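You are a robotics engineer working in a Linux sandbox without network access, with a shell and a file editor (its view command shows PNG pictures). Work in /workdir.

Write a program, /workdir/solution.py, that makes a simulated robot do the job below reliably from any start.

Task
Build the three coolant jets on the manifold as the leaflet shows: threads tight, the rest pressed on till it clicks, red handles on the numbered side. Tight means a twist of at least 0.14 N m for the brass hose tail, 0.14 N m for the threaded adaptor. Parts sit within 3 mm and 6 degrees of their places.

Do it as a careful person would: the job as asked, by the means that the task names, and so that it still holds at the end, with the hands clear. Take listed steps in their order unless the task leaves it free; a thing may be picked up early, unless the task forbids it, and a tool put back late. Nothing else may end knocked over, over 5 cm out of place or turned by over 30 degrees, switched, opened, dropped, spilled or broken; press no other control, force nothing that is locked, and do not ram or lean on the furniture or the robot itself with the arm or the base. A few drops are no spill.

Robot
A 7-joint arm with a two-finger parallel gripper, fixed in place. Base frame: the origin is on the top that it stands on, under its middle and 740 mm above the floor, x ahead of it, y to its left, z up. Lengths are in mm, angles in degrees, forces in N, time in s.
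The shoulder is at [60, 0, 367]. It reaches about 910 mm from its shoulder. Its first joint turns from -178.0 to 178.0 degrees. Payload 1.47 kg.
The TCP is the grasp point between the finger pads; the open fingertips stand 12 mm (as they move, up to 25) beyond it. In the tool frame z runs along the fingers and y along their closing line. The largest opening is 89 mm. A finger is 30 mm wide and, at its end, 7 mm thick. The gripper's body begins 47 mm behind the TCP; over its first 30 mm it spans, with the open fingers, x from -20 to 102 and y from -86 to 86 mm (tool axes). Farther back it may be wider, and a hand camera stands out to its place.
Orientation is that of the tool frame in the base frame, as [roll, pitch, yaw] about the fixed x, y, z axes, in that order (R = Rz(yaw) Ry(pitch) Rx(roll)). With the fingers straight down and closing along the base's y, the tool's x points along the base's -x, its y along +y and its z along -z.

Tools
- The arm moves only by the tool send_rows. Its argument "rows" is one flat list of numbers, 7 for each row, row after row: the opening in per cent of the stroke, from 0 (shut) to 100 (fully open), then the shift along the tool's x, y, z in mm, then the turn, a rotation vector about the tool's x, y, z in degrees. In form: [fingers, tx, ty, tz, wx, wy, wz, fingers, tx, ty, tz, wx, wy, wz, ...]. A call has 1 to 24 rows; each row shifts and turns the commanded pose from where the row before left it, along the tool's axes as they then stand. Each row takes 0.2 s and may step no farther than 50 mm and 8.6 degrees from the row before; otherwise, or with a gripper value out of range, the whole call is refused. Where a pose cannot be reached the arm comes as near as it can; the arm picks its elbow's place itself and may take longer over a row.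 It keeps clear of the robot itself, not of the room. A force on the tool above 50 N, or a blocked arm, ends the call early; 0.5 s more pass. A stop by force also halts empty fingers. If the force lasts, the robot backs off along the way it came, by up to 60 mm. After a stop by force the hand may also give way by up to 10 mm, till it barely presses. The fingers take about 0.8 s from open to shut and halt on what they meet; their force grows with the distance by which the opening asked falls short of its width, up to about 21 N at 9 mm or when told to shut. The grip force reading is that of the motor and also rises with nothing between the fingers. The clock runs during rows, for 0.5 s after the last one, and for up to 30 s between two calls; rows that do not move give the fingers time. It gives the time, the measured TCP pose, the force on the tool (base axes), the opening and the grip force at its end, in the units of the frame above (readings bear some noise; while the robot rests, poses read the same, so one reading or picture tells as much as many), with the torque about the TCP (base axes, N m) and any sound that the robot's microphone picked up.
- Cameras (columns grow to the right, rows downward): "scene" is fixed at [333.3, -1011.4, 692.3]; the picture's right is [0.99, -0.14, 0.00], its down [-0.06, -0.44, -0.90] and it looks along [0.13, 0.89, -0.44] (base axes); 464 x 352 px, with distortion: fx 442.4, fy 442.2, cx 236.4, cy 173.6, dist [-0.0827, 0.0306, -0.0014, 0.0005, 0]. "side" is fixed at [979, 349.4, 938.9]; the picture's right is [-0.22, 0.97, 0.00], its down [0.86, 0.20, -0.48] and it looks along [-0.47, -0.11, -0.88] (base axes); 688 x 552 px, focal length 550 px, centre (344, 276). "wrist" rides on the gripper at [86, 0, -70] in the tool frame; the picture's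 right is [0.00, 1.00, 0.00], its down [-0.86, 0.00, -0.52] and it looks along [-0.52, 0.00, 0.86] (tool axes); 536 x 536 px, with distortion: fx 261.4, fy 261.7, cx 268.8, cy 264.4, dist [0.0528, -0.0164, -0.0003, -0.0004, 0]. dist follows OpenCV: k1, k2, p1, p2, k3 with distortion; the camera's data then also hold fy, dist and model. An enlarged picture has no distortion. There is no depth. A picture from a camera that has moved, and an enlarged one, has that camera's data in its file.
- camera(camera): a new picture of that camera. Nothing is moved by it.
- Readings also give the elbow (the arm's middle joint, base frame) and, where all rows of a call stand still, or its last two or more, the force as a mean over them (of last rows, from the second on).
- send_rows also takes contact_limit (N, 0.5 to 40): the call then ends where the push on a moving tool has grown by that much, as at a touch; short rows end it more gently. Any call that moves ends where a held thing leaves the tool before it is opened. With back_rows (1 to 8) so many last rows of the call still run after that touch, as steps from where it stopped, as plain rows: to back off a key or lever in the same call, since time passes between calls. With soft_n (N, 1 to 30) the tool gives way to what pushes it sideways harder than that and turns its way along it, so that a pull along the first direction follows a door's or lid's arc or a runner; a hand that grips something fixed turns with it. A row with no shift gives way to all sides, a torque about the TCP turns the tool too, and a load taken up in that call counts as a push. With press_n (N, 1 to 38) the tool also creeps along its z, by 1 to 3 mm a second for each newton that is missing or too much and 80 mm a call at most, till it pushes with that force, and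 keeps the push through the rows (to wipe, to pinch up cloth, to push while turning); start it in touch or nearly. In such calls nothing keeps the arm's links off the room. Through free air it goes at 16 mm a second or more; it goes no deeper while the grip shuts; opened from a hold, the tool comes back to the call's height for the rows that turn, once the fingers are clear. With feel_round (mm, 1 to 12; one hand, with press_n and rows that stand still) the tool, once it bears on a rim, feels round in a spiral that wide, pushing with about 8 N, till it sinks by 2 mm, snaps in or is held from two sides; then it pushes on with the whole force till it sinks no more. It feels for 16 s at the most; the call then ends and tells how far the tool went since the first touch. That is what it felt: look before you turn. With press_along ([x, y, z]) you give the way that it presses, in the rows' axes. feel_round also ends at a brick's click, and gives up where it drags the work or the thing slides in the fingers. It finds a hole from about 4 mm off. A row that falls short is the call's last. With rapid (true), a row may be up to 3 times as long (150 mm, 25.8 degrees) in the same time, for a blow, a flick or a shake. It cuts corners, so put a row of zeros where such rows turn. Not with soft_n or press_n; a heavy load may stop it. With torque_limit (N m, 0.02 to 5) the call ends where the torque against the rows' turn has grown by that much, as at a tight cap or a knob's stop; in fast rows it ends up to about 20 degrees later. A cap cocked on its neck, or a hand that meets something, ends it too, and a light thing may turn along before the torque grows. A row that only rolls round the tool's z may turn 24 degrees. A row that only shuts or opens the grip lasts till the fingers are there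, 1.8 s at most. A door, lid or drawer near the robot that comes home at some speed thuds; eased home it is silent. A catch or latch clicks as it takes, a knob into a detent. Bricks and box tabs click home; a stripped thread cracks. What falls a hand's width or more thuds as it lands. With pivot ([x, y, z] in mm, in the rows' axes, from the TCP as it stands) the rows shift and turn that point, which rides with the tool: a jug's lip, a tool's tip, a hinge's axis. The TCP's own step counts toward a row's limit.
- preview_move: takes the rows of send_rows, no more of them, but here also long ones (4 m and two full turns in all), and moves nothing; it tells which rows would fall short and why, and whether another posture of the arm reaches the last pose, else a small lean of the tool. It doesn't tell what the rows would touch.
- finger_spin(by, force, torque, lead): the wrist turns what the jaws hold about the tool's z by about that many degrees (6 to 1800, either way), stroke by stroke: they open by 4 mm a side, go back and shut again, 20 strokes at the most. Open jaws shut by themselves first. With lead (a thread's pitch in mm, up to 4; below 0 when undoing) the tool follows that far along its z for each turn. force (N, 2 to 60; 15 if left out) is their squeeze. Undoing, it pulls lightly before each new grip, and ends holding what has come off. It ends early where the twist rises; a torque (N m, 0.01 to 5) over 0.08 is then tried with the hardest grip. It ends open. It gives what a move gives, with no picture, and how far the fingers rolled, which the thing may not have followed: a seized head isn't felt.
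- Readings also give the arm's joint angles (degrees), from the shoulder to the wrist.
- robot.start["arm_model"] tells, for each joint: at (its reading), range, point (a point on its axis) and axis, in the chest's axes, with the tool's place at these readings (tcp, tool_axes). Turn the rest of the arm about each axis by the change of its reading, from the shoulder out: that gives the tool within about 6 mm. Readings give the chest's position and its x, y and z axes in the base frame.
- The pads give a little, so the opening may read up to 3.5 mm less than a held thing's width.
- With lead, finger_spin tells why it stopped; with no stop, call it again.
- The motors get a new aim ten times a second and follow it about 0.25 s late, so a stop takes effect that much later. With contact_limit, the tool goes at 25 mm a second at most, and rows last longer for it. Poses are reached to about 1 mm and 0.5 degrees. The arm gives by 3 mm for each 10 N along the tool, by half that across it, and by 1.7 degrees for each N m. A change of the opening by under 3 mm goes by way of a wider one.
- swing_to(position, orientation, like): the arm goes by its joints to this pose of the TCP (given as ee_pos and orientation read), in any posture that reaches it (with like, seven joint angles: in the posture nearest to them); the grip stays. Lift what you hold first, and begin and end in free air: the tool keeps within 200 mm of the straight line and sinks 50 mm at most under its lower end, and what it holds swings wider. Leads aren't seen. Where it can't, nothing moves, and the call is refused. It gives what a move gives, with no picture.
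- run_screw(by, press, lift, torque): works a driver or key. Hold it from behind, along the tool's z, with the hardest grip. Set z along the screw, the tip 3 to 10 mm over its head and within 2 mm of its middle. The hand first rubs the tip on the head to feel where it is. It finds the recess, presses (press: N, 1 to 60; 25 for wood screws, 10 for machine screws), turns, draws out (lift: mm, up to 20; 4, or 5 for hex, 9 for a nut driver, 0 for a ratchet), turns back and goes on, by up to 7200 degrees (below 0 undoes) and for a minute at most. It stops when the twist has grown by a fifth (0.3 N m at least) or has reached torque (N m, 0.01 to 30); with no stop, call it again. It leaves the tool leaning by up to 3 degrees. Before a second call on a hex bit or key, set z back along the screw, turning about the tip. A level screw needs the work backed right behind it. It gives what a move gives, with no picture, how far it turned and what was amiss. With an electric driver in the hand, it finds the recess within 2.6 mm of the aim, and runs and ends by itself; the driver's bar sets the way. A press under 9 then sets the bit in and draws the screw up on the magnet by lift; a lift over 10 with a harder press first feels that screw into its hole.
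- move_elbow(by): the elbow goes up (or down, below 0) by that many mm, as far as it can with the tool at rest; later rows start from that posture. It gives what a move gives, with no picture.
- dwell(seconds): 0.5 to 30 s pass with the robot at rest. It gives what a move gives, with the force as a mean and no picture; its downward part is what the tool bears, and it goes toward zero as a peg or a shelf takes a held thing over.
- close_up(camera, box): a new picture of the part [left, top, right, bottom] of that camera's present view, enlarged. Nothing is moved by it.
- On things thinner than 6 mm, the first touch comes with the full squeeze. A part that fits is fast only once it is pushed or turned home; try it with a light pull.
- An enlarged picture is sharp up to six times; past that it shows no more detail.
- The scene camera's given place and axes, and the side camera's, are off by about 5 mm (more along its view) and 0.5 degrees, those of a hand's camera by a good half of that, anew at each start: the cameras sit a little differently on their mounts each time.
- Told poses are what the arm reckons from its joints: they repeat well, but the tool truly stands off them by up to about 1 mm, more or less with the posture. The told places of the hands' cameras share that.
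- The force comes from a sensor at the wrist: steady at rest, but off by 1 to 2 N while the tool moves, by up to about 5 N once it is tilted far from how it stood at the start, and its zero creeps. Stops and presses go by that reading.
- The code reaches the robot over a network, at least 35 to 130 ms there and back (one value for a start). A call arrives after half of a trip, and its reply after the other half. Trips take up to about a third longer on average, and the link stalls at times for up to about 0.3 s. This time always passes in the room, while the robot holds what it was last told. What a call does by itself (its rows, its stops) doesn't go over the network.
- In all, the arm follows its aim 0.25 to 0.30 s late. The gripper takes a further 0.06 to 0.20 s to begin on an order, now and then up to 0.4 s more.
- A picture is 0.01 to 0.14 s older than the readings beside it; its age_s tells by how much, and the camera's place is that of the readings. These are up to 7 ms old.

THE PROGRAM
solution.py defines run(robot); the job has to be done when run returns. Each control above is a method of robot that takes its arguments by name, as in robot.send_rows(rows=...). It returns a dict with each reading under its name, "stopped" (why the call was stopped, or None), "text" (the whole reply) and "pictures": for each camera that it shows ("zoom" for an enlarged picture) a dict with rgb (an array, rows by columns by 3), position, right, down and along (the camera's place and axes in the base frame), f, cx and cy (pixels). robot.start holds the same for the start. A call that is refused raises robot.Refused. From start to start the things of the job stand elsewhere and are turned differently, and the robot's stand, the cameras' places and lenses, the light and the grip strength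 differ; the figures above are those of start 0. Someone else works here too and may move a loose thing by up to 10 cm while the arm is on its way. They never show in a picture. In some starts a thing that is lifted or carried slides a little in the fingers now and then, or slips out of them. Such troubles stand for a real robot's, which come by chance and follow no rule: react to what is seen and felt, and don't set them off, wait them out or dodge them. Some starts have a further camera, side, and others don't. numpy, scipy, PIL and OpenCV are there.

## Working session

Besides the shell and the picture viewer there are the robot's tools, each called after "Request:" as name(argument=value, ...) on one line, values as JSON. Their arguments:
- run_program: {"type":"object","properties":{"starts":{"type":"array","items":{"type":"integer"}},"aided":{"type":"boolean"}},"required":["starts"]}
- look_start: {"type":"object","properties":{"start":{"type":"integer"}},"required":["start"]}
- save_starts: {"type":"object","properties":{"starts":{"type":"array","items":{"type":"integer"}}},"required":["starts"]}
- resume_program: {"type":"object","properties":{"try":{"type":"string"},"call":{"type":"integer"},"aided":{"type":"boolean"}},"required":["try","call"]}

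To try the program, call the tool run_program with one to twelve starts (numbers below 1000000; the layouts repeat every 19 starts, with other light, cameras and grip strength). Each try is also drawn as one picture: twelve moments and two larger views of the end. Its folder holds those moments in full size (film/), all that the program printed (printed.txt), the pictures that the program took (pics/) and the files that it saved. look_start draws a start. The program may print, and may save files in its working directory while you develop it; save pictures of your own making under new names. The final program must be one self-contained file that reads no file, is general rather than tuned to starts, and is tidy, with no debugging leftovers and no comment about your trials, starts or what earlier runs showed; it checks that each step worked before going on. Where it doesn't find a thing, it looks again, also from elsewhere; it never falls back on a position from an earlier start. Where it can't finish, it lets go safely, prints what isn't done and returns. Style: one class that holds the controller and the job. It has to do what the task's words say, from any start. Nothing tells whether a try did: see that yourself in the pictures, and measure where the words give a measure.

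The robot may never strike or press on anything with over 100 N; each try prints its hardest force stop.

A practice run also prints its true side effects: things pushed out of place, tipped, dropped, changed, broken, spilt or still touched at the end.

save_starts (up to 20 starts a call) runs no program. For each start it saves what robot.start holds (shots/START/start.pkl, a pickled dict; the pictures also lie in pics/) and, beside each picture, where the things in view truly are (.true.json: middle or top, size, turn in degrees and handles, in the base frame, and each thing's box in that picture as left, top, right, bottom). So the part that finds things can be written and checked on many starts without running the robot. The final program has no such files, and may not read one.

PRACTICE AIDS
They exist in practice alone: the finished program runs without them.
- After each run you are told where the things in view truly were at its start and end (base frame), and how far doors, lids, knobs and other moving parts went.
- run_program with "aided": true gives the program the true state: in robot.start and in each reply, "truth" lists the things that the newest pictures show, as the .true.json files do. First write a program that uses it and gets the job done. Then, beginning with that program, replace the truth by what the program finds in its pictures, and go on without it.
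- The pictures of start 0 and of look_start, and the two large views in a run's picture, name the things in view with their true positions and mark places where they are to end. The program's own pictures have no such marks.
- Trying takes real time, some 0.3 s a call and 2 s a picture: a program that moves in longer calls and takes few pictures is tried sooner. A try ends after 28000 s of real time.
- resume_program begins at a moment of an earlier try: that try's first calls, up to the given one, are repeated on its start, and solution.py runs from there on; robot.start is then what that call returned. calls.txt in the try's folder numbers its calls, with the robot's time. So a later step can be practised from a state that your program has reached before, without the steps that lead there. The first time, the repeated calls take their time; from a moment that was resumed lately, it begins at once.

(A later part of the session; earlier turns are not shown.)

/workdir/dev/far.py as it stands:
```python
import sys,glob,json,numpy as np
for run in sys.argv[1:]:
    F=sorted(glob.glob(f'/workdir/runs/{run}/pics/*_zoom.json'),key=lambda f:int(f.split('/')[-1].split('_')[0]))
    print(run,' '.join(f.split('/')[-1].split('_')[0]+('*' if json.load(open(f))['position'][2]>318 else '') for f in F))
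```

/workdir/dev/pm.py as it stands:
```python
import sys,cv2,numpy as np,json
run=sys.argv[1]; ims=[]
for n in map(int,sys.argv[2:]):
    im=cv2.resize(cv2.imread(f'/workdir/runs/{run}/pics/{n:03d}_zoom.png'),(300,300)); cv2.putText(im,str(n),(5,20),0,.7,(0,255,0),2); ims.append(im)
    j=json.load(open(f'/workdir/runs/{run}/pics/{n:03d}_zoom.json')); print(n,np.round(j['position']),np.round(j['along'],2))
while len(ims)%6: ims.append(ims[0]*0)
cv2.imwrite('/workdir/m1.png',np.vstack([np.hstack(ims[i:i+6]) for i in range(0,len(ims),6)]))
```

Request:
run_program(starts=[421,422,423,424,425,426,427,429,431,436,444,445])

```text
start 421: the program ran to its end; ended at 1075 s after 576 calls; force stops 0; side effects: none; picture: runs/048_start421/film.png
truly, at the start (base frame, mm): brass hose tail middle [550.0, -365.0, 23.0], turned 64.0 degrees; threaded adaptor middle [465.0, -363.0, 18.0], turned 18.0 degrees; threaded adaptor middle [188.0, -284.0, 18.0], turned 69.0 degrees; threaded adaptor middle [394.0, -92.0, 18.0], turned -1.0 degrees; coolant valve middle [166.0, -222.0, 25.0], turned 1.0 degrees; coolant valve middle [402.0, -389.0, 25.0], turned -14.0 degrees; coolant valve middle [311.0, -115.0, 25.0], turned 76.0 degrees; long grey hose piece middle [313.0, -363.0, 26.0], turned 76.0 degrees; long grey hose piece middle [248.0, -378.0, 26.0], turned 145.0 degrees; long grey hose piece middle [90.0, -373.0, 26.0], turned 102.0 degrees; short green hose piece middle [507.0, -98.0, 16.0], turned 163.0 degrees; short green hose piece middle [726.0, -164.0, 16.0], turned -167.0 degrees; short green hose piece middle [643.0, -132.0, 16.0], turned -12.0 degrees; yellow nozzle middle [710.0, -332.0, 19.0], turned 17.0 degrees; yellow nozzle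 middle [811.0, -103.0, 19.0], turned 177.0 degrees; yellow nozzle middle [605.0, -346.0, 19.0], turned 176.0 degrees
truly, at the end (base frame, mm): brass hose tail middle [340.0, -200.0, 49.0], turned 130.0 degrees; threaded adaptor middle [480.0, -200.0, 44.0], turned 72.0 degrees; threaded adaptor middle [550.0, -200.0, 44.0], turned -172.0 degrees; threaded adaptor middle [410.0, -200.0, 44.0], turned 70.0 degrees; coolant valve middle [550.0, -205.0, 76.0], turned -1.0 degrees; coolant valve middle [480.0, -205.0, 76.0], turned 0.0 degrees; coolant valve middle [410.0, -204.0, 76.0], turned 0.0 degrees; long grey hose piece middle [410.0, -200.0, 116.0], turned 46.0 degrees; long grey hose piece middle [480.0, -200.0, 116.0], turned 130.0 degrees; long grey hose piece middle [550.0, -200.0, 116.0], turned 101.0 degrees; short green hose piece middle [410.0, -200.0, 147.0], turned 88.0 degrees; short green hose piece middle [550.0, -200.0, 147.0], turned 117.0 degrees; short green hose piece middle [480.0, -200.0, 147.0], turned -87.0 degrees; yellow nozzle middle [480.0, -200.0, 170.0], turned -66.0 degrees; yellow nozzle middle [550.0, -200.0, 172.0], turned 108.0 degrees; yellow nozzle middle [410.0, -200.0, 172.0], turned 116.0 degrees
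The three jets are built.

start 422: the program ran to its end; ended at 1240 s after 643 calls; force stops 0; side effects: none; picture: runs/048_start422/film.png
truly, at the start (base frame, mm): brass hose tail middle [176.0, -183.0, 23.0], turned 167.0 degrees; threaded adaptor middle [231.0, -80.0, 18.0], turned 158.0 degrees; threaded adaptor middle [124.0, -163.0, 18.0], turned -4.0 degrees; threaded adaptor middle [433.0, -11.0, 18.0], turned -142.0 degrees; coolant valve middle [366.0, -33.0, 25.0], turned -111.0 degrees; coolant valve middle [-6.0, -182.0, 25.0], turned 90.0 degrees; coolant valve middle [185.0, -300.0, 25.0], turned 161.0 degrees; long grey hose piece middle [393.0, -344.0, 26.0], turned 179.0 degrees; long grey hose piece middle [246.0, -238.0, 26.0], turned -53.0 degrees; long grey hose piece middle [265.0, -7.0, 26.0], turned -4.0 degrees; short green hose piece middle [676.0, -7.0, 16.0], turned 118.0 degrees; short green hose piece middle [605.0, -175.0, 16.0], turned -32.0 degrees; short green hose piece middle [697.0, -189.0, 16.0], turned 24.0 degrees; yellow nozzle middle [431.0, -61.0, 19.0], turned 74.0 degrees; yellow nozzle middle [658.0, -65.0, 19.0], turned -175.0 degrees; yellow nozzle middle [561.0, -53.0, 19.0], turned 25.0 degrees
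truly, at the end (base frame, mm): brass hose tail middle [290.0, -150.0, 49.0], turned -105.0 degrees; threaded adaptor middle [430.0, -150.0, 44.0], turned -106.0 degrees; threaded adaptor middle [500.0, -150.0, 44.0], turned 131.0 degrees; threaded adaptor middle [360.0, -150.0, 44.0], turned -50.0 degrees; coolant valve middle [360.0, -154.0, 76.0], turned 2.0 degrees; coolant valve middle [500.0, -155.0, 76.0], turned 1.0 degrees; coolant valve middle [430.0, -154.0, 76.0], turned 1.0 degrees; long grey hose piece middle [430.0, -150.0, 116.0], turned 135.0 degrees; long grey hose piece middle [360.0, -150.0, 116.0], turned -82.0 degrees; long grey hose piece middle [500.0, -150.0, 116.0], turned -98.0 degrees; short green hose piece middle [500.0, -150.0, 147.0], turned 89.0 degrees; short green hose piece middle [360.0, -150.0, 147.0], turned -91.0 degrees; short green hose piece middle [430.0, -150.0, 147.0], turned -51.0 degrees; yellow nozzle middle [360.0, -150.0, 170.0], turned 16.0 degrees; yellow nozzle middle [500.0, -150.0, 171.0], turned 111.0 degrees; yellow nozzle middle [430.0, -150.0, 171.0], turned -50.0 degrees
Trying again, as the fingers did not close on the threaded adaptor.
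The three jets are built.

start 423: the program ran to its end; ended at 1065 s after 602 calls; force stops 0; side effects: none; picture: runs/048_start423/film.png
truly, at the start (base frame, mm): brass hose tail middle [209.0, -180.0, 23.0], turned -61.0 degrees; threaded adaptor middle [456.0, -126.0, 18.0], turned -99.0 degrees; threaded adaptor middle [764.0, -131.0, 18.0], turned -49.0 degrees; threaded adaptor middle [517.0, -120.0, 18.0], turned -158.0 degrees; coolant valve middle [120.0, -300.0, 25.0], turned 4.0 degrees; coolant valve middle [145.0, -183.0, 25.0], turned -72.0 degrees; coolant valve middle [281.0, -364.0, 25.0], turned -84.0 degrees; long grey hose piece middle [399.0, -369.0, 26.0], turned 138.0 degrees; long grey hose piece middle [218.0, -383.0, 26.0], turned 172.0 degrees; long grey hose piece middle [335.0, -108.0, 26.0], turned -152.0 degrees; short green hose piece middle [862.0, -149.0, 16.0], turned 73.0 degrees; short green hose piece middle [635.0, -239.0, 16.0], turned -8.0 degrees; short green hose piece middle [702.0, -354.0, 16.0], turned 18.0 degrees; yellow nozzle middle [732.0, -267.0, 19.0], turned -140.0 degrees; yellow nozzle middle [528.0, -372.0, 19.0], turned 160.0 degrees; yellow nozzle middle [585.0, -108.0, 19.0], turned -171.0 degrees
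truly, at the end (base frame, mm): brass hose tail middle [340.0, -200.0, 49.0], turned 11.0 degrees; threaded adaptor middle [410.0, -200.0, 44.0], turned -48.0 degrees; threaded adaptor middle [550.0, -200.0, 44.0], turned 10.0 degrees; threaded adaptor middle [480.0, -200.0, 44.0], turned -111.0 degrees; coolant valve middle [550.0, -205.0, 76.0], turned -1.0 degrees; coolant valve middle [480.0, -205.0, 76.0], turned 1.0 degrees; coolant valve middle [410.0, -204.0, 76.0], turned 1.0 degrees; long grey hose piece middle [480.0, -200.0, 116.0], turned 93.0 degrees; long grey hose piece middle [550.0, -200.0, 116.0], turned 157.0 degrees; long grey hose piece middle [410.0, -200.0, 116.0], turned 149.0 degrees; short green hose piece middle [550.0, -200.0, 147.0], turned 1.0 degrees; short green hose piece middle [410.0, -200.0, 147.0], turned -68.0 degrees; short green hose piece middle [480.0, -200.0, 147.0], turned -45.0 degrees; yellow nozzle middle [550.0, -200.0, 171.0], turned 157.0 degrees; yellow nozzle middle [480.0, -200.0, 171.0], turned 115.0 degrees; yellow nozzle middle [410.0, -200.0, 172.0], turned 114.0 degrees
The three jets are built.

start 424: the program ran to its end; ended at 1154 s after 636 calls; force stops 0; side effects: none; picture: runs/048_start424/film.png
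truly, at the start (base frame, mm): brass hose tail middle [381.0, -21.0, 23.0], turned 2.0 degrees; threaded adaptor middle [271.0, -12.0, 18.0], turned 109.0 degrees; threaded adaptor middle [466.0, -150.0, 18.0], turned 128.0 degrees; threaded adaptor middle [281.0, -195.0, 18.0], turned -168.0 degrees; coolant valve middle [508.0, -17.0, 25.0], turned -92.0 degrees; coolant valve middle [137.0, -143.0, 25.0], turned -118.0 degrees; coolant valve middle [215.0, -223.0, 25.0], turned 20.0 degrees; long grey hose piece middle [389.0, -274.0, 26.0], turned 149.0 degrees; long grey hose piece middle [119.0, -213.0, 26.0], turned -147.0 degrees; long grey hose piece middle [217.0, -144.0, 26.0], turned 51.0 degrees; short green hose piece middle [338.0, -256.0, 16.0], turned -101.0 degrees; short green hose piece middle [663.0, -78.0, 16.0], turned 52.0 degrees; short green hose piece middle [834.0, -251.0, 16.0], turned 70.0 degrees; yellow nozzle middle [701.0, -171.0, 19.0], turned 180.0 degrees; yellow nozzle middle [603.0, -259.0, 19.0], turned -174.0 degrees; yellow nozzle middle [834.0, -78.0, 19.0], turned 148.0 degrees
truly, at the end (base frame, mm): brass hose tail middle [340.0, -100.0, 49.0], turned 83.0 degrees; threaded adaptor middle [550.0, -100.0, 44.0], turned 142.0 degrees; threaded adaptor middle [410.0, -100.0, 44.0], turned -98.0 degrees; threaded adaptor middle [480.0, -100.0, 44.0], turned -37.0 degrees; coolant valve middle [410.0, -104.0, 76.0], turned -2.0 degrees; coolant valve middle [550.0, -105.0, 76.0], turned 1.0 degrees; coolant valve middle [480.0, -105.0, 76.0], turned -1.0 degrees; long grey hose piece middle [410.0, -100.0, 116.0], turned 103.0 degrees; long grey hose piece middle [550.0, -100.0, 116.0], turned -163.0 degrees; long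 grey hose piece middle [480.0, -100.0, 116.0], turned 6.0 degrees; short green hose piece middle [410.0, -100.0, 147.0], turned -116.0 degrees; short green hose piece middle [480.0, -100.0, 147.0], turned -22.0 degrees; short green hose piece middle [550.0, -100.0, 147.0], turned -26.0 degrees; yellow nozzle middle [480.0, -100.0, 171.0], turned 105.0 degrees; yellow nozzle middle [410.0, -100.0, 171.0], turned 126.0 degrees; yellow nozzle middle [550.0, -100.0, 171.0], turned 65.0 degrees
The three jets are built.

start 425: the program ran to its end; ended at 1181 s after 639 calls; force stops 0; side effects: none; picture: runs/048_start425/film.png
truly, at the start (base frame, mm): brass hose tail middle [309.0, 405.0, 23.0], turned 54.0 degrees; threaded adaptor middle [429.0, 665.0, 18.0], turned -122.0 degrees; threaded adaptor middle [419.0, 353.0, 18.0], turned 62.0 degrees; threaded adaptor middle [276.0, 611.0, 18.0], turned -98.0 degrees; coolant valve middle [347.0, 187.0, 25.0], turned -76.0 degrees; coolant valve middle [163.0, 396.0, 25.0], turned -166.0 degrees; coolant valve middle [226.0, 97.0, 25.0], turned -6.0 degrees; long grey hose piece middle [170.0, 468.0, 26.0], turned -74.0 degrees; long grey hose piece middle [408.0, 183.0, 26.0], turned 91.0 degrees; long grey hose piece middle [279.0, -22.0, 26.0], turned 168.0 degrees; short green hose piece middle [369.0, 716.0, 16.0], turned -141.0 degrees; short green hose piece middle [347.0, 620.0, 16.0], turned -68.0 degrees; short green hose piece middle [426.0, 558.0, 16.0], turned -9.0 degrees; yellow nozzle middle [161.0, 741.0, 19.0], turned 62.0 degrees; yellow nozzle middle [133.0, 534.0, 19.0], turned -108.0 degrees; yellow nozzle middle [143.0, 606.0, 19.0], turned -179.0 degrees
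truly, at the end (base frame, mm): brass hose tail middle [250.0, 290.0, 49.0], turned 164.0 degrees; threaded adaptor middle [250.0, 500.0, 44.0], turned -75.0 degrees; threaded adaptor middle [250.0, 360.0, 44.0], turned 159.0 degrees; threaded adaptor middle [250.0, 430.0, 44.0], turned -18.0 degrees; coolant valve middle [254.0, 430.0, 76.0], turned 91.0 degrees; coolant valve middle [254.0, 360.0, 76.0], turned 90.0 degrees; coolant valve middle [254.0, 500.0, 76.0], turned 89.0 degrees; long grey hose piece middle [250.0, 360.0, 116.0], turned -164.0 degrees; long grey hose piece middle [250.0, 430.0, 116.0], turned 60.0 degrees; long grey hose piece middle [250.0, 500.0, 116.0], turned 172.0 degrees; short green hose piece middle [250.0, 500.0, 147.0], turned 126.0 degrees; short green hose piece middle [250.0, 430.0, 147.0], turned -128.0 degrees; short green hose piece middle [250.0, 360.0, 147.0], turned -54.0 degrees; yellow nozzle middle [250.0, 500.0, 171.0], turned -5.0 degrees; yellow nozzle middle [250.0, 360.0, 171.0], turned 178.0 degrees; yellow nozzle middle [250.0, 430.0, 172.0], turned 107.0 degrees
The three jets are built.

start 426: the program ran to its end; ended at 1393 s after 711 calls; force stops 0; side effects: none; picture: runs/048_start426/film.png
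truly, at the start (base frame, mm): brass hose tail middle [605.0, 307.0, 12.0], turned 133.0 degrees; threaded adaptor middle [692.0, 223.0, 18.0], turned 27.0 degrees; threaded adaptor middle [645.0, 335.0, 18.0], turned -32.0 degrees; threaded adaptor middle [621.0, 217.0, 18.0], turned 165.0 degrees; coolant valve middle [583.0, 54.0, 25.0], turned 37.0 degrees; coolant valve middle [518.0, 7.0, 25.0], turned -106.0 degrees; coolant valve middle [280.0, 85.0, 25.0], turned 42.0 degrees; long grey hose piece middle [373.0, -70.0, 26.0], turned -136.0 degrees; long grey hose piece middle [381.0, -128.0, 26.0], turned -138.0 degrees; long grey hose piece middle [373.0, 3.0, 26.0], turned -66.0 degrees; short green hose piece middle [386.0, 184.0, 16.0], turned -128.0 degrees; short green hose piece middle [696.0, 401.0, 16.0], turned 69.0 degrees; short green hose piece middle [422.0, 308.0, 16.0], turned -76.0 degrees; yellow nozzle middle [484.0, 375.0, 19.0], turned -92.0 degrees; yellow nozzle middle [744.0, 299.0, 19.0], turned -138.0 degrees; yellow nozzle middle [806.0, 278.0, 19.0], turned 147.0 degrees
truly, at the end (base frame, mm): brass hose tail middle [382.0, 99.0, 49.0], turned -59.0 degrees; threaded adaptor middle [481.0, 198.0, 44.0], turned 122.0 degrees; threaded adaptor middle [530.0, 248.0, 44.0], turned -119.0 degrees; threaded adaptor middle [431.0, 149.0, 44.0], turned -116.0 degrees; coolant valve middle [484.0, 195.0, 76.0], turned 45.0 degrees; coolant valve middle [533.0, 245.0, 76.0], turned 45.0 degrees; coolant valve middle [434.0, 145.0, 76.0], turned 44.0 degrees; long grey hose piece middle [481.0, 198.0, 116.0], turned 169.0 degrees; long grey hose piece middle [530.0, 248.0, 116.0], turned -169.0 degrees; long grey hose piece middle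 [431.0, 149.0, 116.0], turned -111.0 degrees; short green hose piece middle [431.0, 149.0, 147.0], turned -162.0 degrees; short green hose piece middle [530.0, 248.0, 147.0], turned 132.0 degrees; short green hose piece middle [481.0, 198.0, 147.0], turned -152.0 degrees; yellow nozzle middle [431.0, 149.0, 172.0], turned -166.0 degrees; yellow nozzle middle [481.0, 198.0, 170.0], turned 162.0 degrees; yellow nozzle middle [530.0, 248.0, 171.0], turned 56.0 degrees
Trying again, as the threaded adaptor slipped out of the fingers.
Trying again, as the short green hose piece slipped out of the fingers.
The three jets are built.

start 427: the program ran to its end; ended at 1008 s after 559 calls; force stops 0; side effects: none; picture: runs/048_start427/film.png
truly, at the start (base frame, mm): brass hose tail middle [371.0, -385.0, 23.0], turned 110.0 degrees; threaded adaptor middle [689.0, -173.0, 18.0], turned -29.0 degrees; threaded adaptor middle [304.0, -370.0, 18.0], turned 50.0 degrees; threaded adaptor middle [324.0, -113.0, 18.0], turned -30.0 degrees; coolant valve middle [450.0, -381.0, 25.0], turned 79.0 degrees; coolant valve middle [79.0, -285.0, 25.0], turned -64.0 degrees; coolant valve middle [244.0, -229.0, 25.0], turned -72.0 degrees; long grey hose piece middle [245.0, -286.0, 26.0], turned -56.0 degrees; long grey hose piece middle [175.0, -100.0, 26.0], turned 43.0 degrees; long grey hose piece middle [102.0, -357.0, 26.0], turned -64.0 degrees; short green hose piece middle [521.0, -147.0, 16.0], turned 66.0 degrees; short green hose piece middle [409.0, -119.0, 16.0], turned -51.0 degrees; short green hose piece middle [705.0, -274.0, 16.0], turned 24.0 degrees; yellow nozzle middle [606.0, -101.0, 19.0], turned -154.0 degrees; yellow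 nozzle middle [518.0, -384.0, 19.0], turned 109.0 degrees; yellow nozzle middle [641.0, -351.0, 19.0], turned -168.0 degrees
truly, at the end (base frame, mm): brass hose tail middle [340.0, -200.0, 49.0], turned -170.0 degrees; threaded adaptor middle [480.0, -200.0, 44.0], turned 67.0 degrees; threaded adaptor middle [550.0, -200.0, 44.0], turned 130.0 degrees; threaded adaptor middle [410.0, -200.0, 44.0], turned 71.0 degrees; coolant valve middle [480.0, -205.0, 76.0], turned 0.0 degrees; coolant valve middle [550.0, -205.0, 76.0], turned 1.0 degrees; coolant valve middle [410.0, -204.0, 76.0], turned 0.0 degrees; long grey hose piece middle [410.0, -200.0, 116.0], turned -101.0 degrees; long grey hose piece middle [480.0, -200.0, 116.0], turned -15.0 degrees; long grey hose piece middle [550.0, -200.0, 116.0], turned -64.0 degrees; short green hose piece middle [480.0, -200.0, 147.0], turned 66.0 degrees; short green hose piece middle [410.0, -200.0, 147.0], turned -111.0 degrees; short green hose piece middle [550.0, -200.0, 147.0], turned -36.0 degrees; yellow nozzle middle [480.0, -201.0, 171.0], turned 128.0 degrees; yellow nozzle middle [410.0, -200.0, 171.0], turned 63.0 degrees; yellow nozzle middle [550.0, -200.0, 171.0], turned 128.0 degrees
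The three jets are built.

start 429: the program ran to its end; ended at 1140 s after 624 calls; force stops 0; side effects: none; picture: runs/048_start429/film.png
truly, at the start (base frame, mm): brass hose tail middle [213.0, -190.0, 23.0], turned 122.0 degrees; threaded adaptor middle [687.0, -225.0, 18.0], turned -22.0 degrees; threaded adaptor middle [806.0, -138.0, 18.0], turned -110.0 degrees; threaded adaptor middle [645.0, -165.0, 18.0], turned -94.0 degrees; coolant valve middle [418.0, -280.0, 25.0], turned -42.0 degrees; coolant valve middle [60.0, -142.0, 25.0], turned 94.0 degrees; coolant valve middle [257.0, -253.0, 25.0], turned -7.0 degrees; long grey hose piece middle [237.0, -57.0, 26.0], turned 95.0 degrees; long grey hose piece middle [520.0, -44.0, 26.0], turned -119.0 degrees; long grey hose piece middle [349.0, 9.0, 26.0], turned 80.0 degrees; short green hose piece middle [493.0, 16.0, 16.0], turned -33.0 degrees; short green hose piece middle [636.0, -68.0, 16.0], turned -150.0 degrees; short green hose piece middle [713.0, -132.0, 16.0], turned 147.0 degrees; yellow nozzle middle [575.0, -2.0, 19.0], turned -92.0 degrees; yellow nozzle middle [722.0, -13.0, 19.0], turned -59.0 degrees; yellow nozzle middle [843.0, -238.0, 19.0], turned 44.0 degrees
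truly, at the end (base frame, mm): brass hose tail middle [340.0, -100.0, 49.0], turned -159.0 degrees; threaded adaptor middle [480.0, -100.0, 44.0], turned 84.0 degrees; threaded adaptor middle [550.0, -100.0, 44.0], turned -40.0 degrees; threaded adaptor middle [410.0, -100.0, 44.0], turned -35.0 degrees; coolant valve middle [410.0, -104.0, 76.0], turned -1.0 degrees; coolant valve middle [550.0, -105.0, 76.0], turned 0.0 degrees; coolant valve middle [480.0, -105.0, 76.0], turned 1.0 degrees; long grey hose piece middle [550.0, -100.0, 116.0], turned 10.0 degrees; long grey hose piece middle [410.0, -100.0, 116.0], turned -120.0 degrees; long grey hose piece middle [480.0, -100.0, 116.0], turned -11.0 degrees; short green hose piece middle [410.0, -100.0, 147.0], turned -124.0 degrees; short green hose piece middle [480.0, -100.0, 147.0], turned 135.0 degrees; short green hose piece middle [550.0, -100.0, 147.0], turned 71.0 degrees; yellow nozzle middle [410.0, -100.0, 171.0], turned 178.0 degrees; yellow nozzle middle [480.0, -100.0, 170.0], turned -149.0 degrees; yellow nozzle middle [550.0, -100.0, 171.0], turned -90.0 degrees
Trying again, as a brass hose tail is no longer where it was.
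The three jets are built.

start 431: the program ran to its end; ended at 1635 s after 834 calls; force stops 0; side effects: none; picture: runs/048_start431/film.png
truly, at the start (base frame, mm): brass hose tail middle [75.0, -287.0, 23.0], turned 81.0 degrees; threaded adaptor middle [123.0, -358.0, 18.0], turned 61.0 degrees; threaded adaptor middle [96.0, -427.0, 18.0], turned 42.0 degrees; threaded adaptor middle [113.0, -219.0, 18.0], turned -2.0 degrees; coolant valve middle [355.0, -709.0, 25.0], turned 174.0 degrees; coolant valve middle [236.0, -567.0, 25.0], turned 134.0 degrees; coolant valve middle [192.0, -674.0, 25.0], turned -138.0 degrees; long grey hose piece middle [306.0, -212.0, 26.0], turned 11.0 degrees; long grey hose piece middle [164.0, -590.0, 26.0], turned 86.0 degrees; long grey hose piece middle [373.0, -526.0, 26.0], turned 37.0 degrees; short green hose piece middle [169.0, -56.0, 16.0], turned -28.0 degrees; short green hose piece middle [263.0, -93.0, 16.0], turned 22.0 degrees; short green hose piece middle [389.0, -131.0, 16.0], turned -97.0 degrees; yellow nozzle middle [153.0, 45.0, 19.0], turned -142.0 degrees; yellow nozzle middle [334.0, -89.0, 19.0], turned -79.0 degrees; yellow nozzle middle [236.0, -21.0, 19.0], turned 34.0 degrees
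truly, at the end (base frame, mm): brass hose tail middle [200.0, -460.0, 49.0], turned 149.0 degrees; threaded adaptor middle [200.0, -390.0, 44.0], turned 149.0 degrees; threaded adaptor middle [200.0, -250.0, 44.0], turned 88.0 degrees; threaded adaptor middle [200.0, -320.0, 44.0], turned 87.0 degrees; coolant valve middle [204.0, -250.0, 76.0], turned 89.0 degrees; coolant valve middle [204.0, -390.0, 76.0], turned 89.0 degrees; coolant valve middle [204.0, -320.0, 76.0], turned 91.0 degrees; long grey hose piece middle [200.0, -320.0, 116.0], turned 11.0 degrees; long grey hose piece middle [200.0, -390.0, 116.0], turned 161.0 degrees; long grey hose piece middle [200.0, -250.0, 116.0], turned 97.0 degrees; short green hose piece middle [200.0, -250.0, 147.0], turned -112.0 degrees; short green hose piece middle [200.0, -390.0, 147.0], turned 40.0 degrees; short green hose piece middle [200.0, -320.0, 147.0], turned -67.0 degrees; yellow nozzle middle [200.0, -250.0, 171.0], turned -120.0 degrees; yellow nozzle middle [200.0, -390.0, 171.0], turned -65.0 degrees; yellow nozzle middle [200.0, -320.0, 171.0], turned 36.0 degrees
Trying again, as the short green hose piece slipped out of the fingers.
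Trying again, as a short green hose piece is no longer where it was.
Trying again, as the fingers did not close on the short green hose piece.
Trying again, as a short green hose piece is no longer where it was.
Trying again, as a short green hose piece is no longer where it was.
Trying again, as the place chosen for a part does not suit.
Trying again, as the short green hose piece slipped out of the fingers.
Trying again, as the yellow nozzle slipped out of the fingers.
The three jets are built.

start 436: the program ran to its end; ended at 1212 s after 633 calls; force stops 0; side effects: none; picture: runs/048_start436/film.png
truly, at the start (base frame, mm): brass hose tail middle [303.0, 233.0, 23.0], turned -19.0 degrees; threaded adaptor middle [346.0, 198.0, 18.0], turned -132.0 degrees; threaded adaptor middle [671.0, 224.0, 18.0], turned 160.0 degrees; threaded adaptor middle [778.0, 417.0, 18.0], turned -178.0 degrees; coolant valve middle [413.0, -13.0, 25.0], turned -161.0 degrees; coolant valve middle [210.0, 107.0, 25.0], turned 68.0 degrees; coolant valve middle [183.0, -161.0, 25.0], turned -149.0 degrees; long grey hose piece middle [326.0, -10.0, 26.0], turned 82.0 degrees; long grey hose piece middle [201.0, 0.0, 26.0], turned 113.0 degrees; long grey hose piece middle [252.0, 154.0, 26.0], turned -160.0 degrees; short green hose piece middle [631.0, 578.0, 16.0], turned -153.0 degrees; short green hose piece middle [634.0, 188.0, 16.0], turned 76.0 degrees; short green hose piece middle [572.0, 104.0, 16.0], turned -132.0 degrees; yellow nozzle middle [551.0, 496.0, 19.0], turned -50.0 degrees; yellow nozzle middle [578.0, 360.0, 19.0], turned 11.0 degrees; yellow nozzle middle [637.0, 274.0, 19.0], turned 51.0 degrees
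truly, at the end (base frame, mm): brass hose tail middle [346.0, 134.0, 49.0], turned 68.0 degrees; threaded adaptor middle [396.0, 184.0, 44.0], turned 8.0 degrees; threaded adaptor middle [445.0, 233.0, 44.0], turned -112.0 degrees; threaded adaptor middle [495.0, 283.0, 44.0], turned -112.0 degrees; coolant valve middle [399.0, 181.0, 76.0], turned 45.0 degrees; coolant valve middle [448.0, 230.0, 76.0], turned 45.0 degrees; coolant valve middle [498.0, 280.0, 76.0], turned 45.0 degrees; long grey hose piece middle [445.0, 233.0, 116.0], turned 37.0 degrees; long grey hose piece middle [495.0, 283.0, 116.0], turned 69.0 degrees; long grey hose piece middle [396.0, 184.0, 116.0], turned 125.0 degrees; short green hose piece middle [495.0, 283.0, 147.0], turned 84.0 degrees; short green hose piece middle [445.0, 233.0, 147.0], turned 17.0 degrees; short green hose piece middle [396.0, 184.0, 147.0], turned -177.0 degrees; yellow nozzle middle [495.0, 283.0, 171.0], turned -141.0 degrees; yellow nozzle middle [396.0, 184.0, 171.0], turned -64.0 degrees; yellow nozzle middle [445.0, 233.0, 172.0], turned -9.0 degrees
The three jets are built.

start 444: the program ran to its end; ended at 1099 s after 634 calls; force stops 0; side effects: none; picture: runs/048_start444/film.png
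truly, at the start (base frame, mm): brass hose tail middle [309.0, 405.0, 23.0], turned 54.0 degrees; threaded adaptor middle [429.0, 665.0, 18.0], turned -122.0 degrees; threaded adaptor middle [419.0, 353.0, 18.0], turned 62.0 degrees; threaded adaptor middle [275.0, 611.0, 18.0], turned -98.0 degrees; coolant valve middle [347.0, 187.0, 25.0], turned -76.0 degrees; coolant valve middle [163.0, 396.0, 25.0], turned -166.0 degrees; coolant valve middle [226.0, 97.0, 25.0], turned -6.0 degrees; long grey hose piece middle [169.0, 468.0, 26.0], turned -74.0 degrees; long grey hose piece middle [408.0, 183.0, 26.0], turned 91.0 degrees; long grey hose piece middle [279.0, -22.0, 26.0], turned 168.0 degrees; short green hose piece middle [369.0, 716.0, 16.0], turned -141.0 degrees; short green hose piece middle [347.0, 620.0, 16.0], turned -68.0 degrees; short green hose piece middle [426.0, 558.0, 16.0], turned -9.0 degrees; yellow nozzle middle [161.0, 741.0, 19.0], turned 62.0 degrees; yellow nozzle middle [133.0, 534.0, 19.0], turned -108.0 degrees; yellow nozzle middle [143.0, 606.0, 19.0], turned -179.0 degrees
truly, at the end (base frame, mm): brass hose tail middle [250.0, 290.0, 49.0], turned 105.0 degrees; threaded adaptor middle [250.0, 500.0, 44.0], turned -78.0 degrees; threaded adaptor middle [250.0, 360.0, 44.0], turned 161.0 degrees; threaded adaptor middle [250.0, 430.0, 44.0], turned -20.0 degrees; coolant valve middle [254.0, 430.0, 76.0], turned 90.0 degrees; coolant valve middle [254.0, 360.0, 76.0], turned 89.0 degrees; coolant valve middle [254.0, 500.0, 76.0], turned 90.0 degrees; long grey hose piece middle [250.0, 360.0, 116.0], turned -119.0 degrees; long grey hose piece middle [250.0, 430.0, 116.0], turned 61.0 degrees; long grey hose piece middle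 [250.0, 500.0, 116.0], turned 172.0 degrees; short green hose piece middle [250.0, 500.0, 147.0], turned 126.0 degrees; short green hose piece middle [250.0, 430.0, 147.0], turned -128.0 degrees; short green hose piece middle [250.0, 360.0, 147.0], turned -54.0 degrees; yellow nozzle middle [250.0, 500.0, 171.0], turned -2.0 degrees; yellow nozzle middle [250.0, 360.0, 172.0], turned 178.0 degrees; yellow nozzle middle [250.0, 430.0, 171.0], turned 107.0 degrees
The three jets are built.

start 445: the program ran to its end; ended at 1238 s after 646 calls; force stops 0; side effects: none; picture: runs/048_start445/film.png
truly, at the start (base frame, mm): brass hose tail middle [605.0, 307.0, 12.0], turned 133.0 degrees; threaded adaptor middle [692.0, 223.0, 18.0], turned 27.0 degrees; threaded adaptor middle [645.0, 335.0, 18.0], turned -32.0 degrees; threaded adaptor middle [621.0, 217.0, 18.0], turned 165.0 degrees; coolant valve middle [583.0, 54.0, 25.0], turned 37.0 degrees; coolant valve middle [518.0, 7.0, 25.0], turned -106.0 degrees; coolant valve middle [280.0, 85.0, 25.0], turned 42.0 degrees; long grey hose piece middle [373.0, -70.0, 26.0], turned -136.0 degrees; long grey hose piece middle [381.0, -128.0, 26.0], turned -138.0 degrees; long grey hose piece middle [373.0, 3.0, 26.0], turned -66.0 degrees; short green hose piece middle [386.0, 184.0, 16.0], turned -128.0 degrees; short green hose piece middle [696.0, 401.0, 16.0], turned 69.0 degrees; short green hose piece middle [422.0, 308.0, 16.0], turned -76.0 degrees; yellow nozzle middle [484.0, 375.0, 19.0], turned -92.0 degrees; yellow nozzle middle [744.0, 299.0, 19.0], turned -138.0 degrees; yellow nozzle middle [806.0, 278.0, 19.0], turned 147.0 degrees
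truly, at the end (base frame, mm): brass hose tail middle [382.0, 99.0, 49.0], turned -56.0 degrees; threaded adaptor middle [481.0, 198.0, 44.0], turned 62.0 degrees; threaded adaptor middle [530.0, 248.0, 44.0], turned 1.0 degrees; threaded adaptor middle [431.0, 149.0, 44.0], turned -120.0 degrees; coolant valve middle [484.0, 195.0, 76.0], turned 45.0 degrees; coolant valve middle [533.0, 244.0, 76.0], turned 44.0 degrees; coolant valve middle [434.0, 146.0, 76.0], turned 45.0 degrees; long grey hose piece middle [481.0, 198.0, 116.0], turned -151.0 degrees; long grey hose piece middle [530.0, 248.0, 116.0], turned -168.0 degrees; long grey hose piece middle [431.0, 149.0, 116.0], turned -111.0 degrees; short green hose piece middle [431.0, 149.0, 147.0], turned -146.0 degrees; short green hose piece middle [530.0, 248.0, 147.0], turned -3.0 degrees; short green hose piece middle [481.0, 198.0, 147.0], turned -151.0 degrees; yellow nozzle middle [431.0, 149.0, 170.0], turned -166.0 degrees; yellow nozzle middle [481.0, 198.0, 171.0], turned 161.0 degrees; yellow nozzle middle [530.0, 248.0, 170.0], turned 56.0 degrees
Trying again, as the fingers did not close on the threaded adaptor.
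The three jets are built.
```

```bash
cd /workdir
cat runs/04[78]_*/printed.txt | sort | uniq -c; grep -l slipped runs/04[78]_*/printed.txt; for d in runs/04[78]_*; do cmp -s $d/solution.py solution.py || echo differs $d; done
grep -h "tighten" runs/046_*/log.txt | python -c "
import sys,re,numpy as np
L=[l for l in sys.stdin]; T=[float(re.findall(r'[-\d.]+',l.split('[')[1].split(']')[0])[2]) for l in L if 'True' in l]
print(len(L),len(T),np.percentile(T,[0,50,100]))"
ls runs/048_start431/film; python - <<'EOF'
import cv2,glob,numpy as np
ims=[]
for d in sorted(glob.glob('/workdir/runs/04[78]_*')):
    f=sorted(glob.glob(d+'/pics/*_zoom.png'))[-1]
    im=cv2.imread(d+'/film.png')[600:,56:584]; im=cv2.resize(im,(330,250),interpolation=cv2.INTER_AREA)
    g=sorted(x for x in glob.glob(d+'/film/*') )
    last=[x for x in g if 'end' not in x][-1]
    im=cv2.resize(cv2.imread(last),(330,250),interpolation=cv2.INTER_AREA)
    cv2.putText(im,d[-3:],(5,20),0,.7,(0,255,0),2); ims.append(im)
cv2.imwrite('/workdir/m1.png',np.vstack([np.hstack(ims[i:i+6]) for i in range(0,24,6)]))
EOF
```

```text
     24 The three jets are built.
      2 Trying again, as a brass hose tail is no longer where it was.
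      3 Trying again, as a short green hose piece is no longer where it was.
      3 Trying again, as a threaded adaptor is no longer where it was.
      1 Trying again, as the fingers did not close on the coolant valve.
      2 Trying again, as the fingers did not close on the short green hose piece.
      2 Trying again, as the fingers did not close on the threaded adaptor.
      1 Trying again, as the long grey hose piece slipped out of the fingers.
      1 Trying again, as the place chosen for a part does not suit.
      4 Trying again, as the short green hose piece slipped out of the fingers.
      5 Trying again, as the threaded adaptor slipped out of the fingers.
      1 Trying again, as the yellow nozzle slipped out of the fingers.
runs/047_start410/printed.txt
runs/047_start413/printed.txt
runs/047_start416/printed.txt
runs/048_start426/printed.txt
runs/048_start431/printed.txt
49 48 [-0.02  0.    0.03]
00_0s.png
01_36s.png
02_127s.png
03_184s.png
04_260s.png
05_372s.png
06_572s.png
07_785s.png
08_1017s.png
09_1198s.png
10_1402s.png
11_1635s.png
```

View /workdir/m1.png

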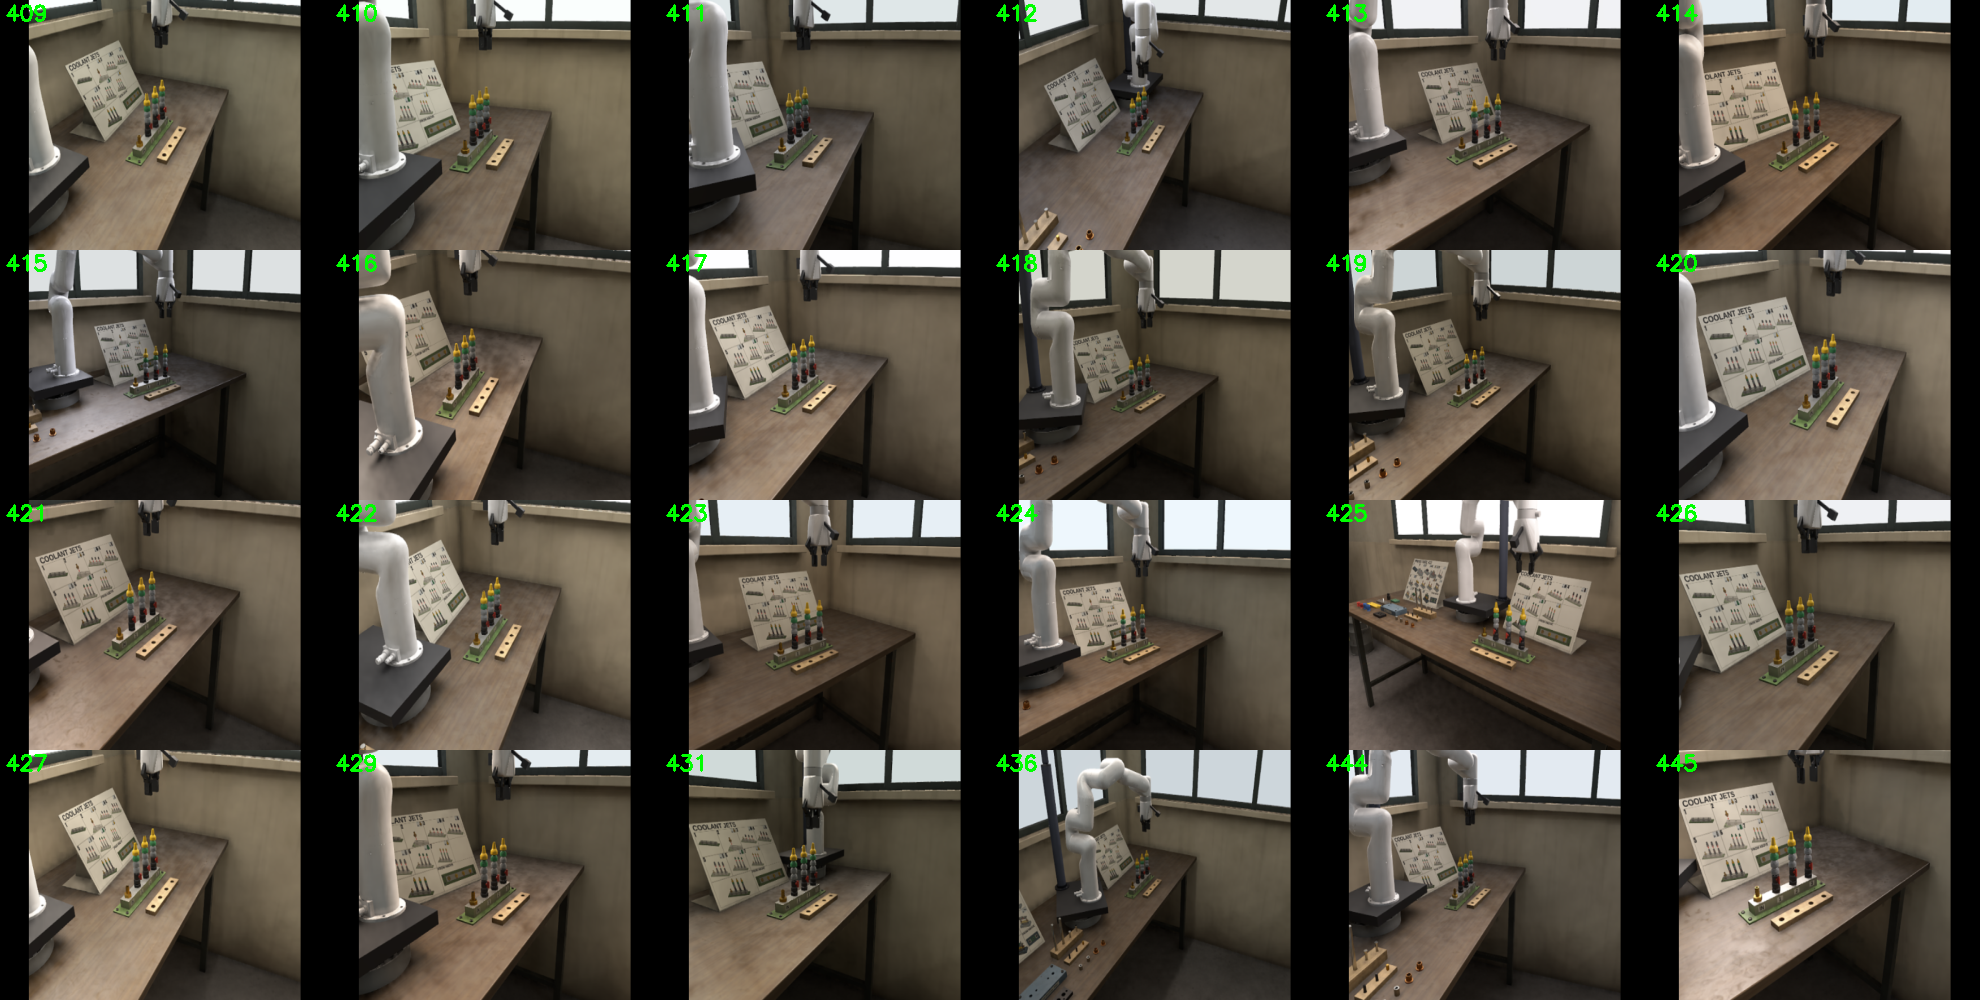

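```bash
cd /workdir; python dev/far.py 048_start431
```

```text
048_start431 005* 009 013 018 021 027* 032* 036* 040* 045 055 061 088 093 102 108 133 140 149 160 169 175 209 214 222 228 252 258 267 281 286 296 312 315 323 336 344 361 365 374 387 390 399 412 415 424 439 442 450 460 468 482 485 493 502 516* 520 525 531* 536 545 558 562 566 574 585 589 599* 602 607 612* 615 619 623 628* 631 636 640 649 657 669 677 690 694 713* 717 725 737 745 761 764 772 791 794 803 812 820 839 846 860* 863 871 889
```

```bash
cd /workdir; python dev/pm.py 048_start431 502 516 520 525 531 536 545 558 562 566 574 585 589 599 602 607 612 615 619 623 628 631 636 640 649 657 669 677 690 694 713 717 725 737 745 761
```

```text
502 [  80. -437.  159.] [-0.02  0.52 -0.86]
516 [ 136. -337.  345.] [-0.3  -0.07 -0.95]
520 [ 219. -359.  190.] [-0.32  0.08 -0.94]
525 [  45. -348.  159.] [ 0.56  0.05 -0.83]
531 [ 136. -341.  345.] [ 0.17  0.26 -0.95]
536 [ 220. -359.  190.] [-0.32  0.08 -0.94]
545 [  79. -511.  176.] [-0.01  0.38 -0.93]
558 [  80. -558.  122.] [-0.03  0.81 -0.59]
562 [ -12. -437.  163.] [ 0.52  0.03 -0.86]
566 [  20. -439.  173.] [ 0.38 -0.05 -0.92]
574 [   7. -586.  145.] [ 0.54  0.35 -0.77]
585 [ 177. -474.  144.] [-0.56 -0.37 -0.74]
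589 [ 143. -601.  162.] [-0.31  0.42 -0.85]
599 [  90. -528.  345.] [-0.02  0.31 -0.95]
602 [ 103. -621.  159.] [ 0.    0.52 -0.86]
607 [  16. -524.  161.] [ 0.52  0.05 -0.85]
612 [ 104. -531.  345.] [-0.03  0.31 -0.95]
615 [ 104. -622.  158.] [-0.    0.52 -0.85]
619 [ 188. -505.  162.] [-0.51 -0.06 -0.85]
623 [ 154. -530.  179.] [-0.31 -0.04 -0.95]
628 [  99. -539.  346.] [-0.02  0.31 -0.95]
631 [ 103. -622.  159.] [ 0.    0.52 -0.86]
636 [ 103. -394.  107.] [ 0.   -0.89 -0.45]
640 [ 190. -530.  163.] [-0.51 -0.04 -0.86]
649 [ 132. -706.  145.] [-0.06  0.64 -0.76]
657 [ 134. -668.  113.] [ 0.62  0.6  -0.51]
669 [ 466. -175.  160.] [-0.45  0.26 -0.86]
677 [ 288. -321.  266.] [-0.52  0.   -0.86]
690 [ 286. -321.  281.] [-0.51 -0.   -0.86]
694 [ 239. -564.  195.] [-0.38 -0.38 -0.85]
713 [  95. -531.  346.] [-0.02  0.31 -0.95]
717 [ -22. -500.  151.] [ 0.58 -0.22 -0.78]
725 [ 111. -519.  197.] [-0.51  0.27 -0.82]
737 [  82. -588.  160.] [-0.03  0.51 -0.86]
745 [ 288. -250.  266.] [-0.51 -0.   -0.86]
761 [ 288. -250.  280.] [-0.51 -0.   -0.86]
```

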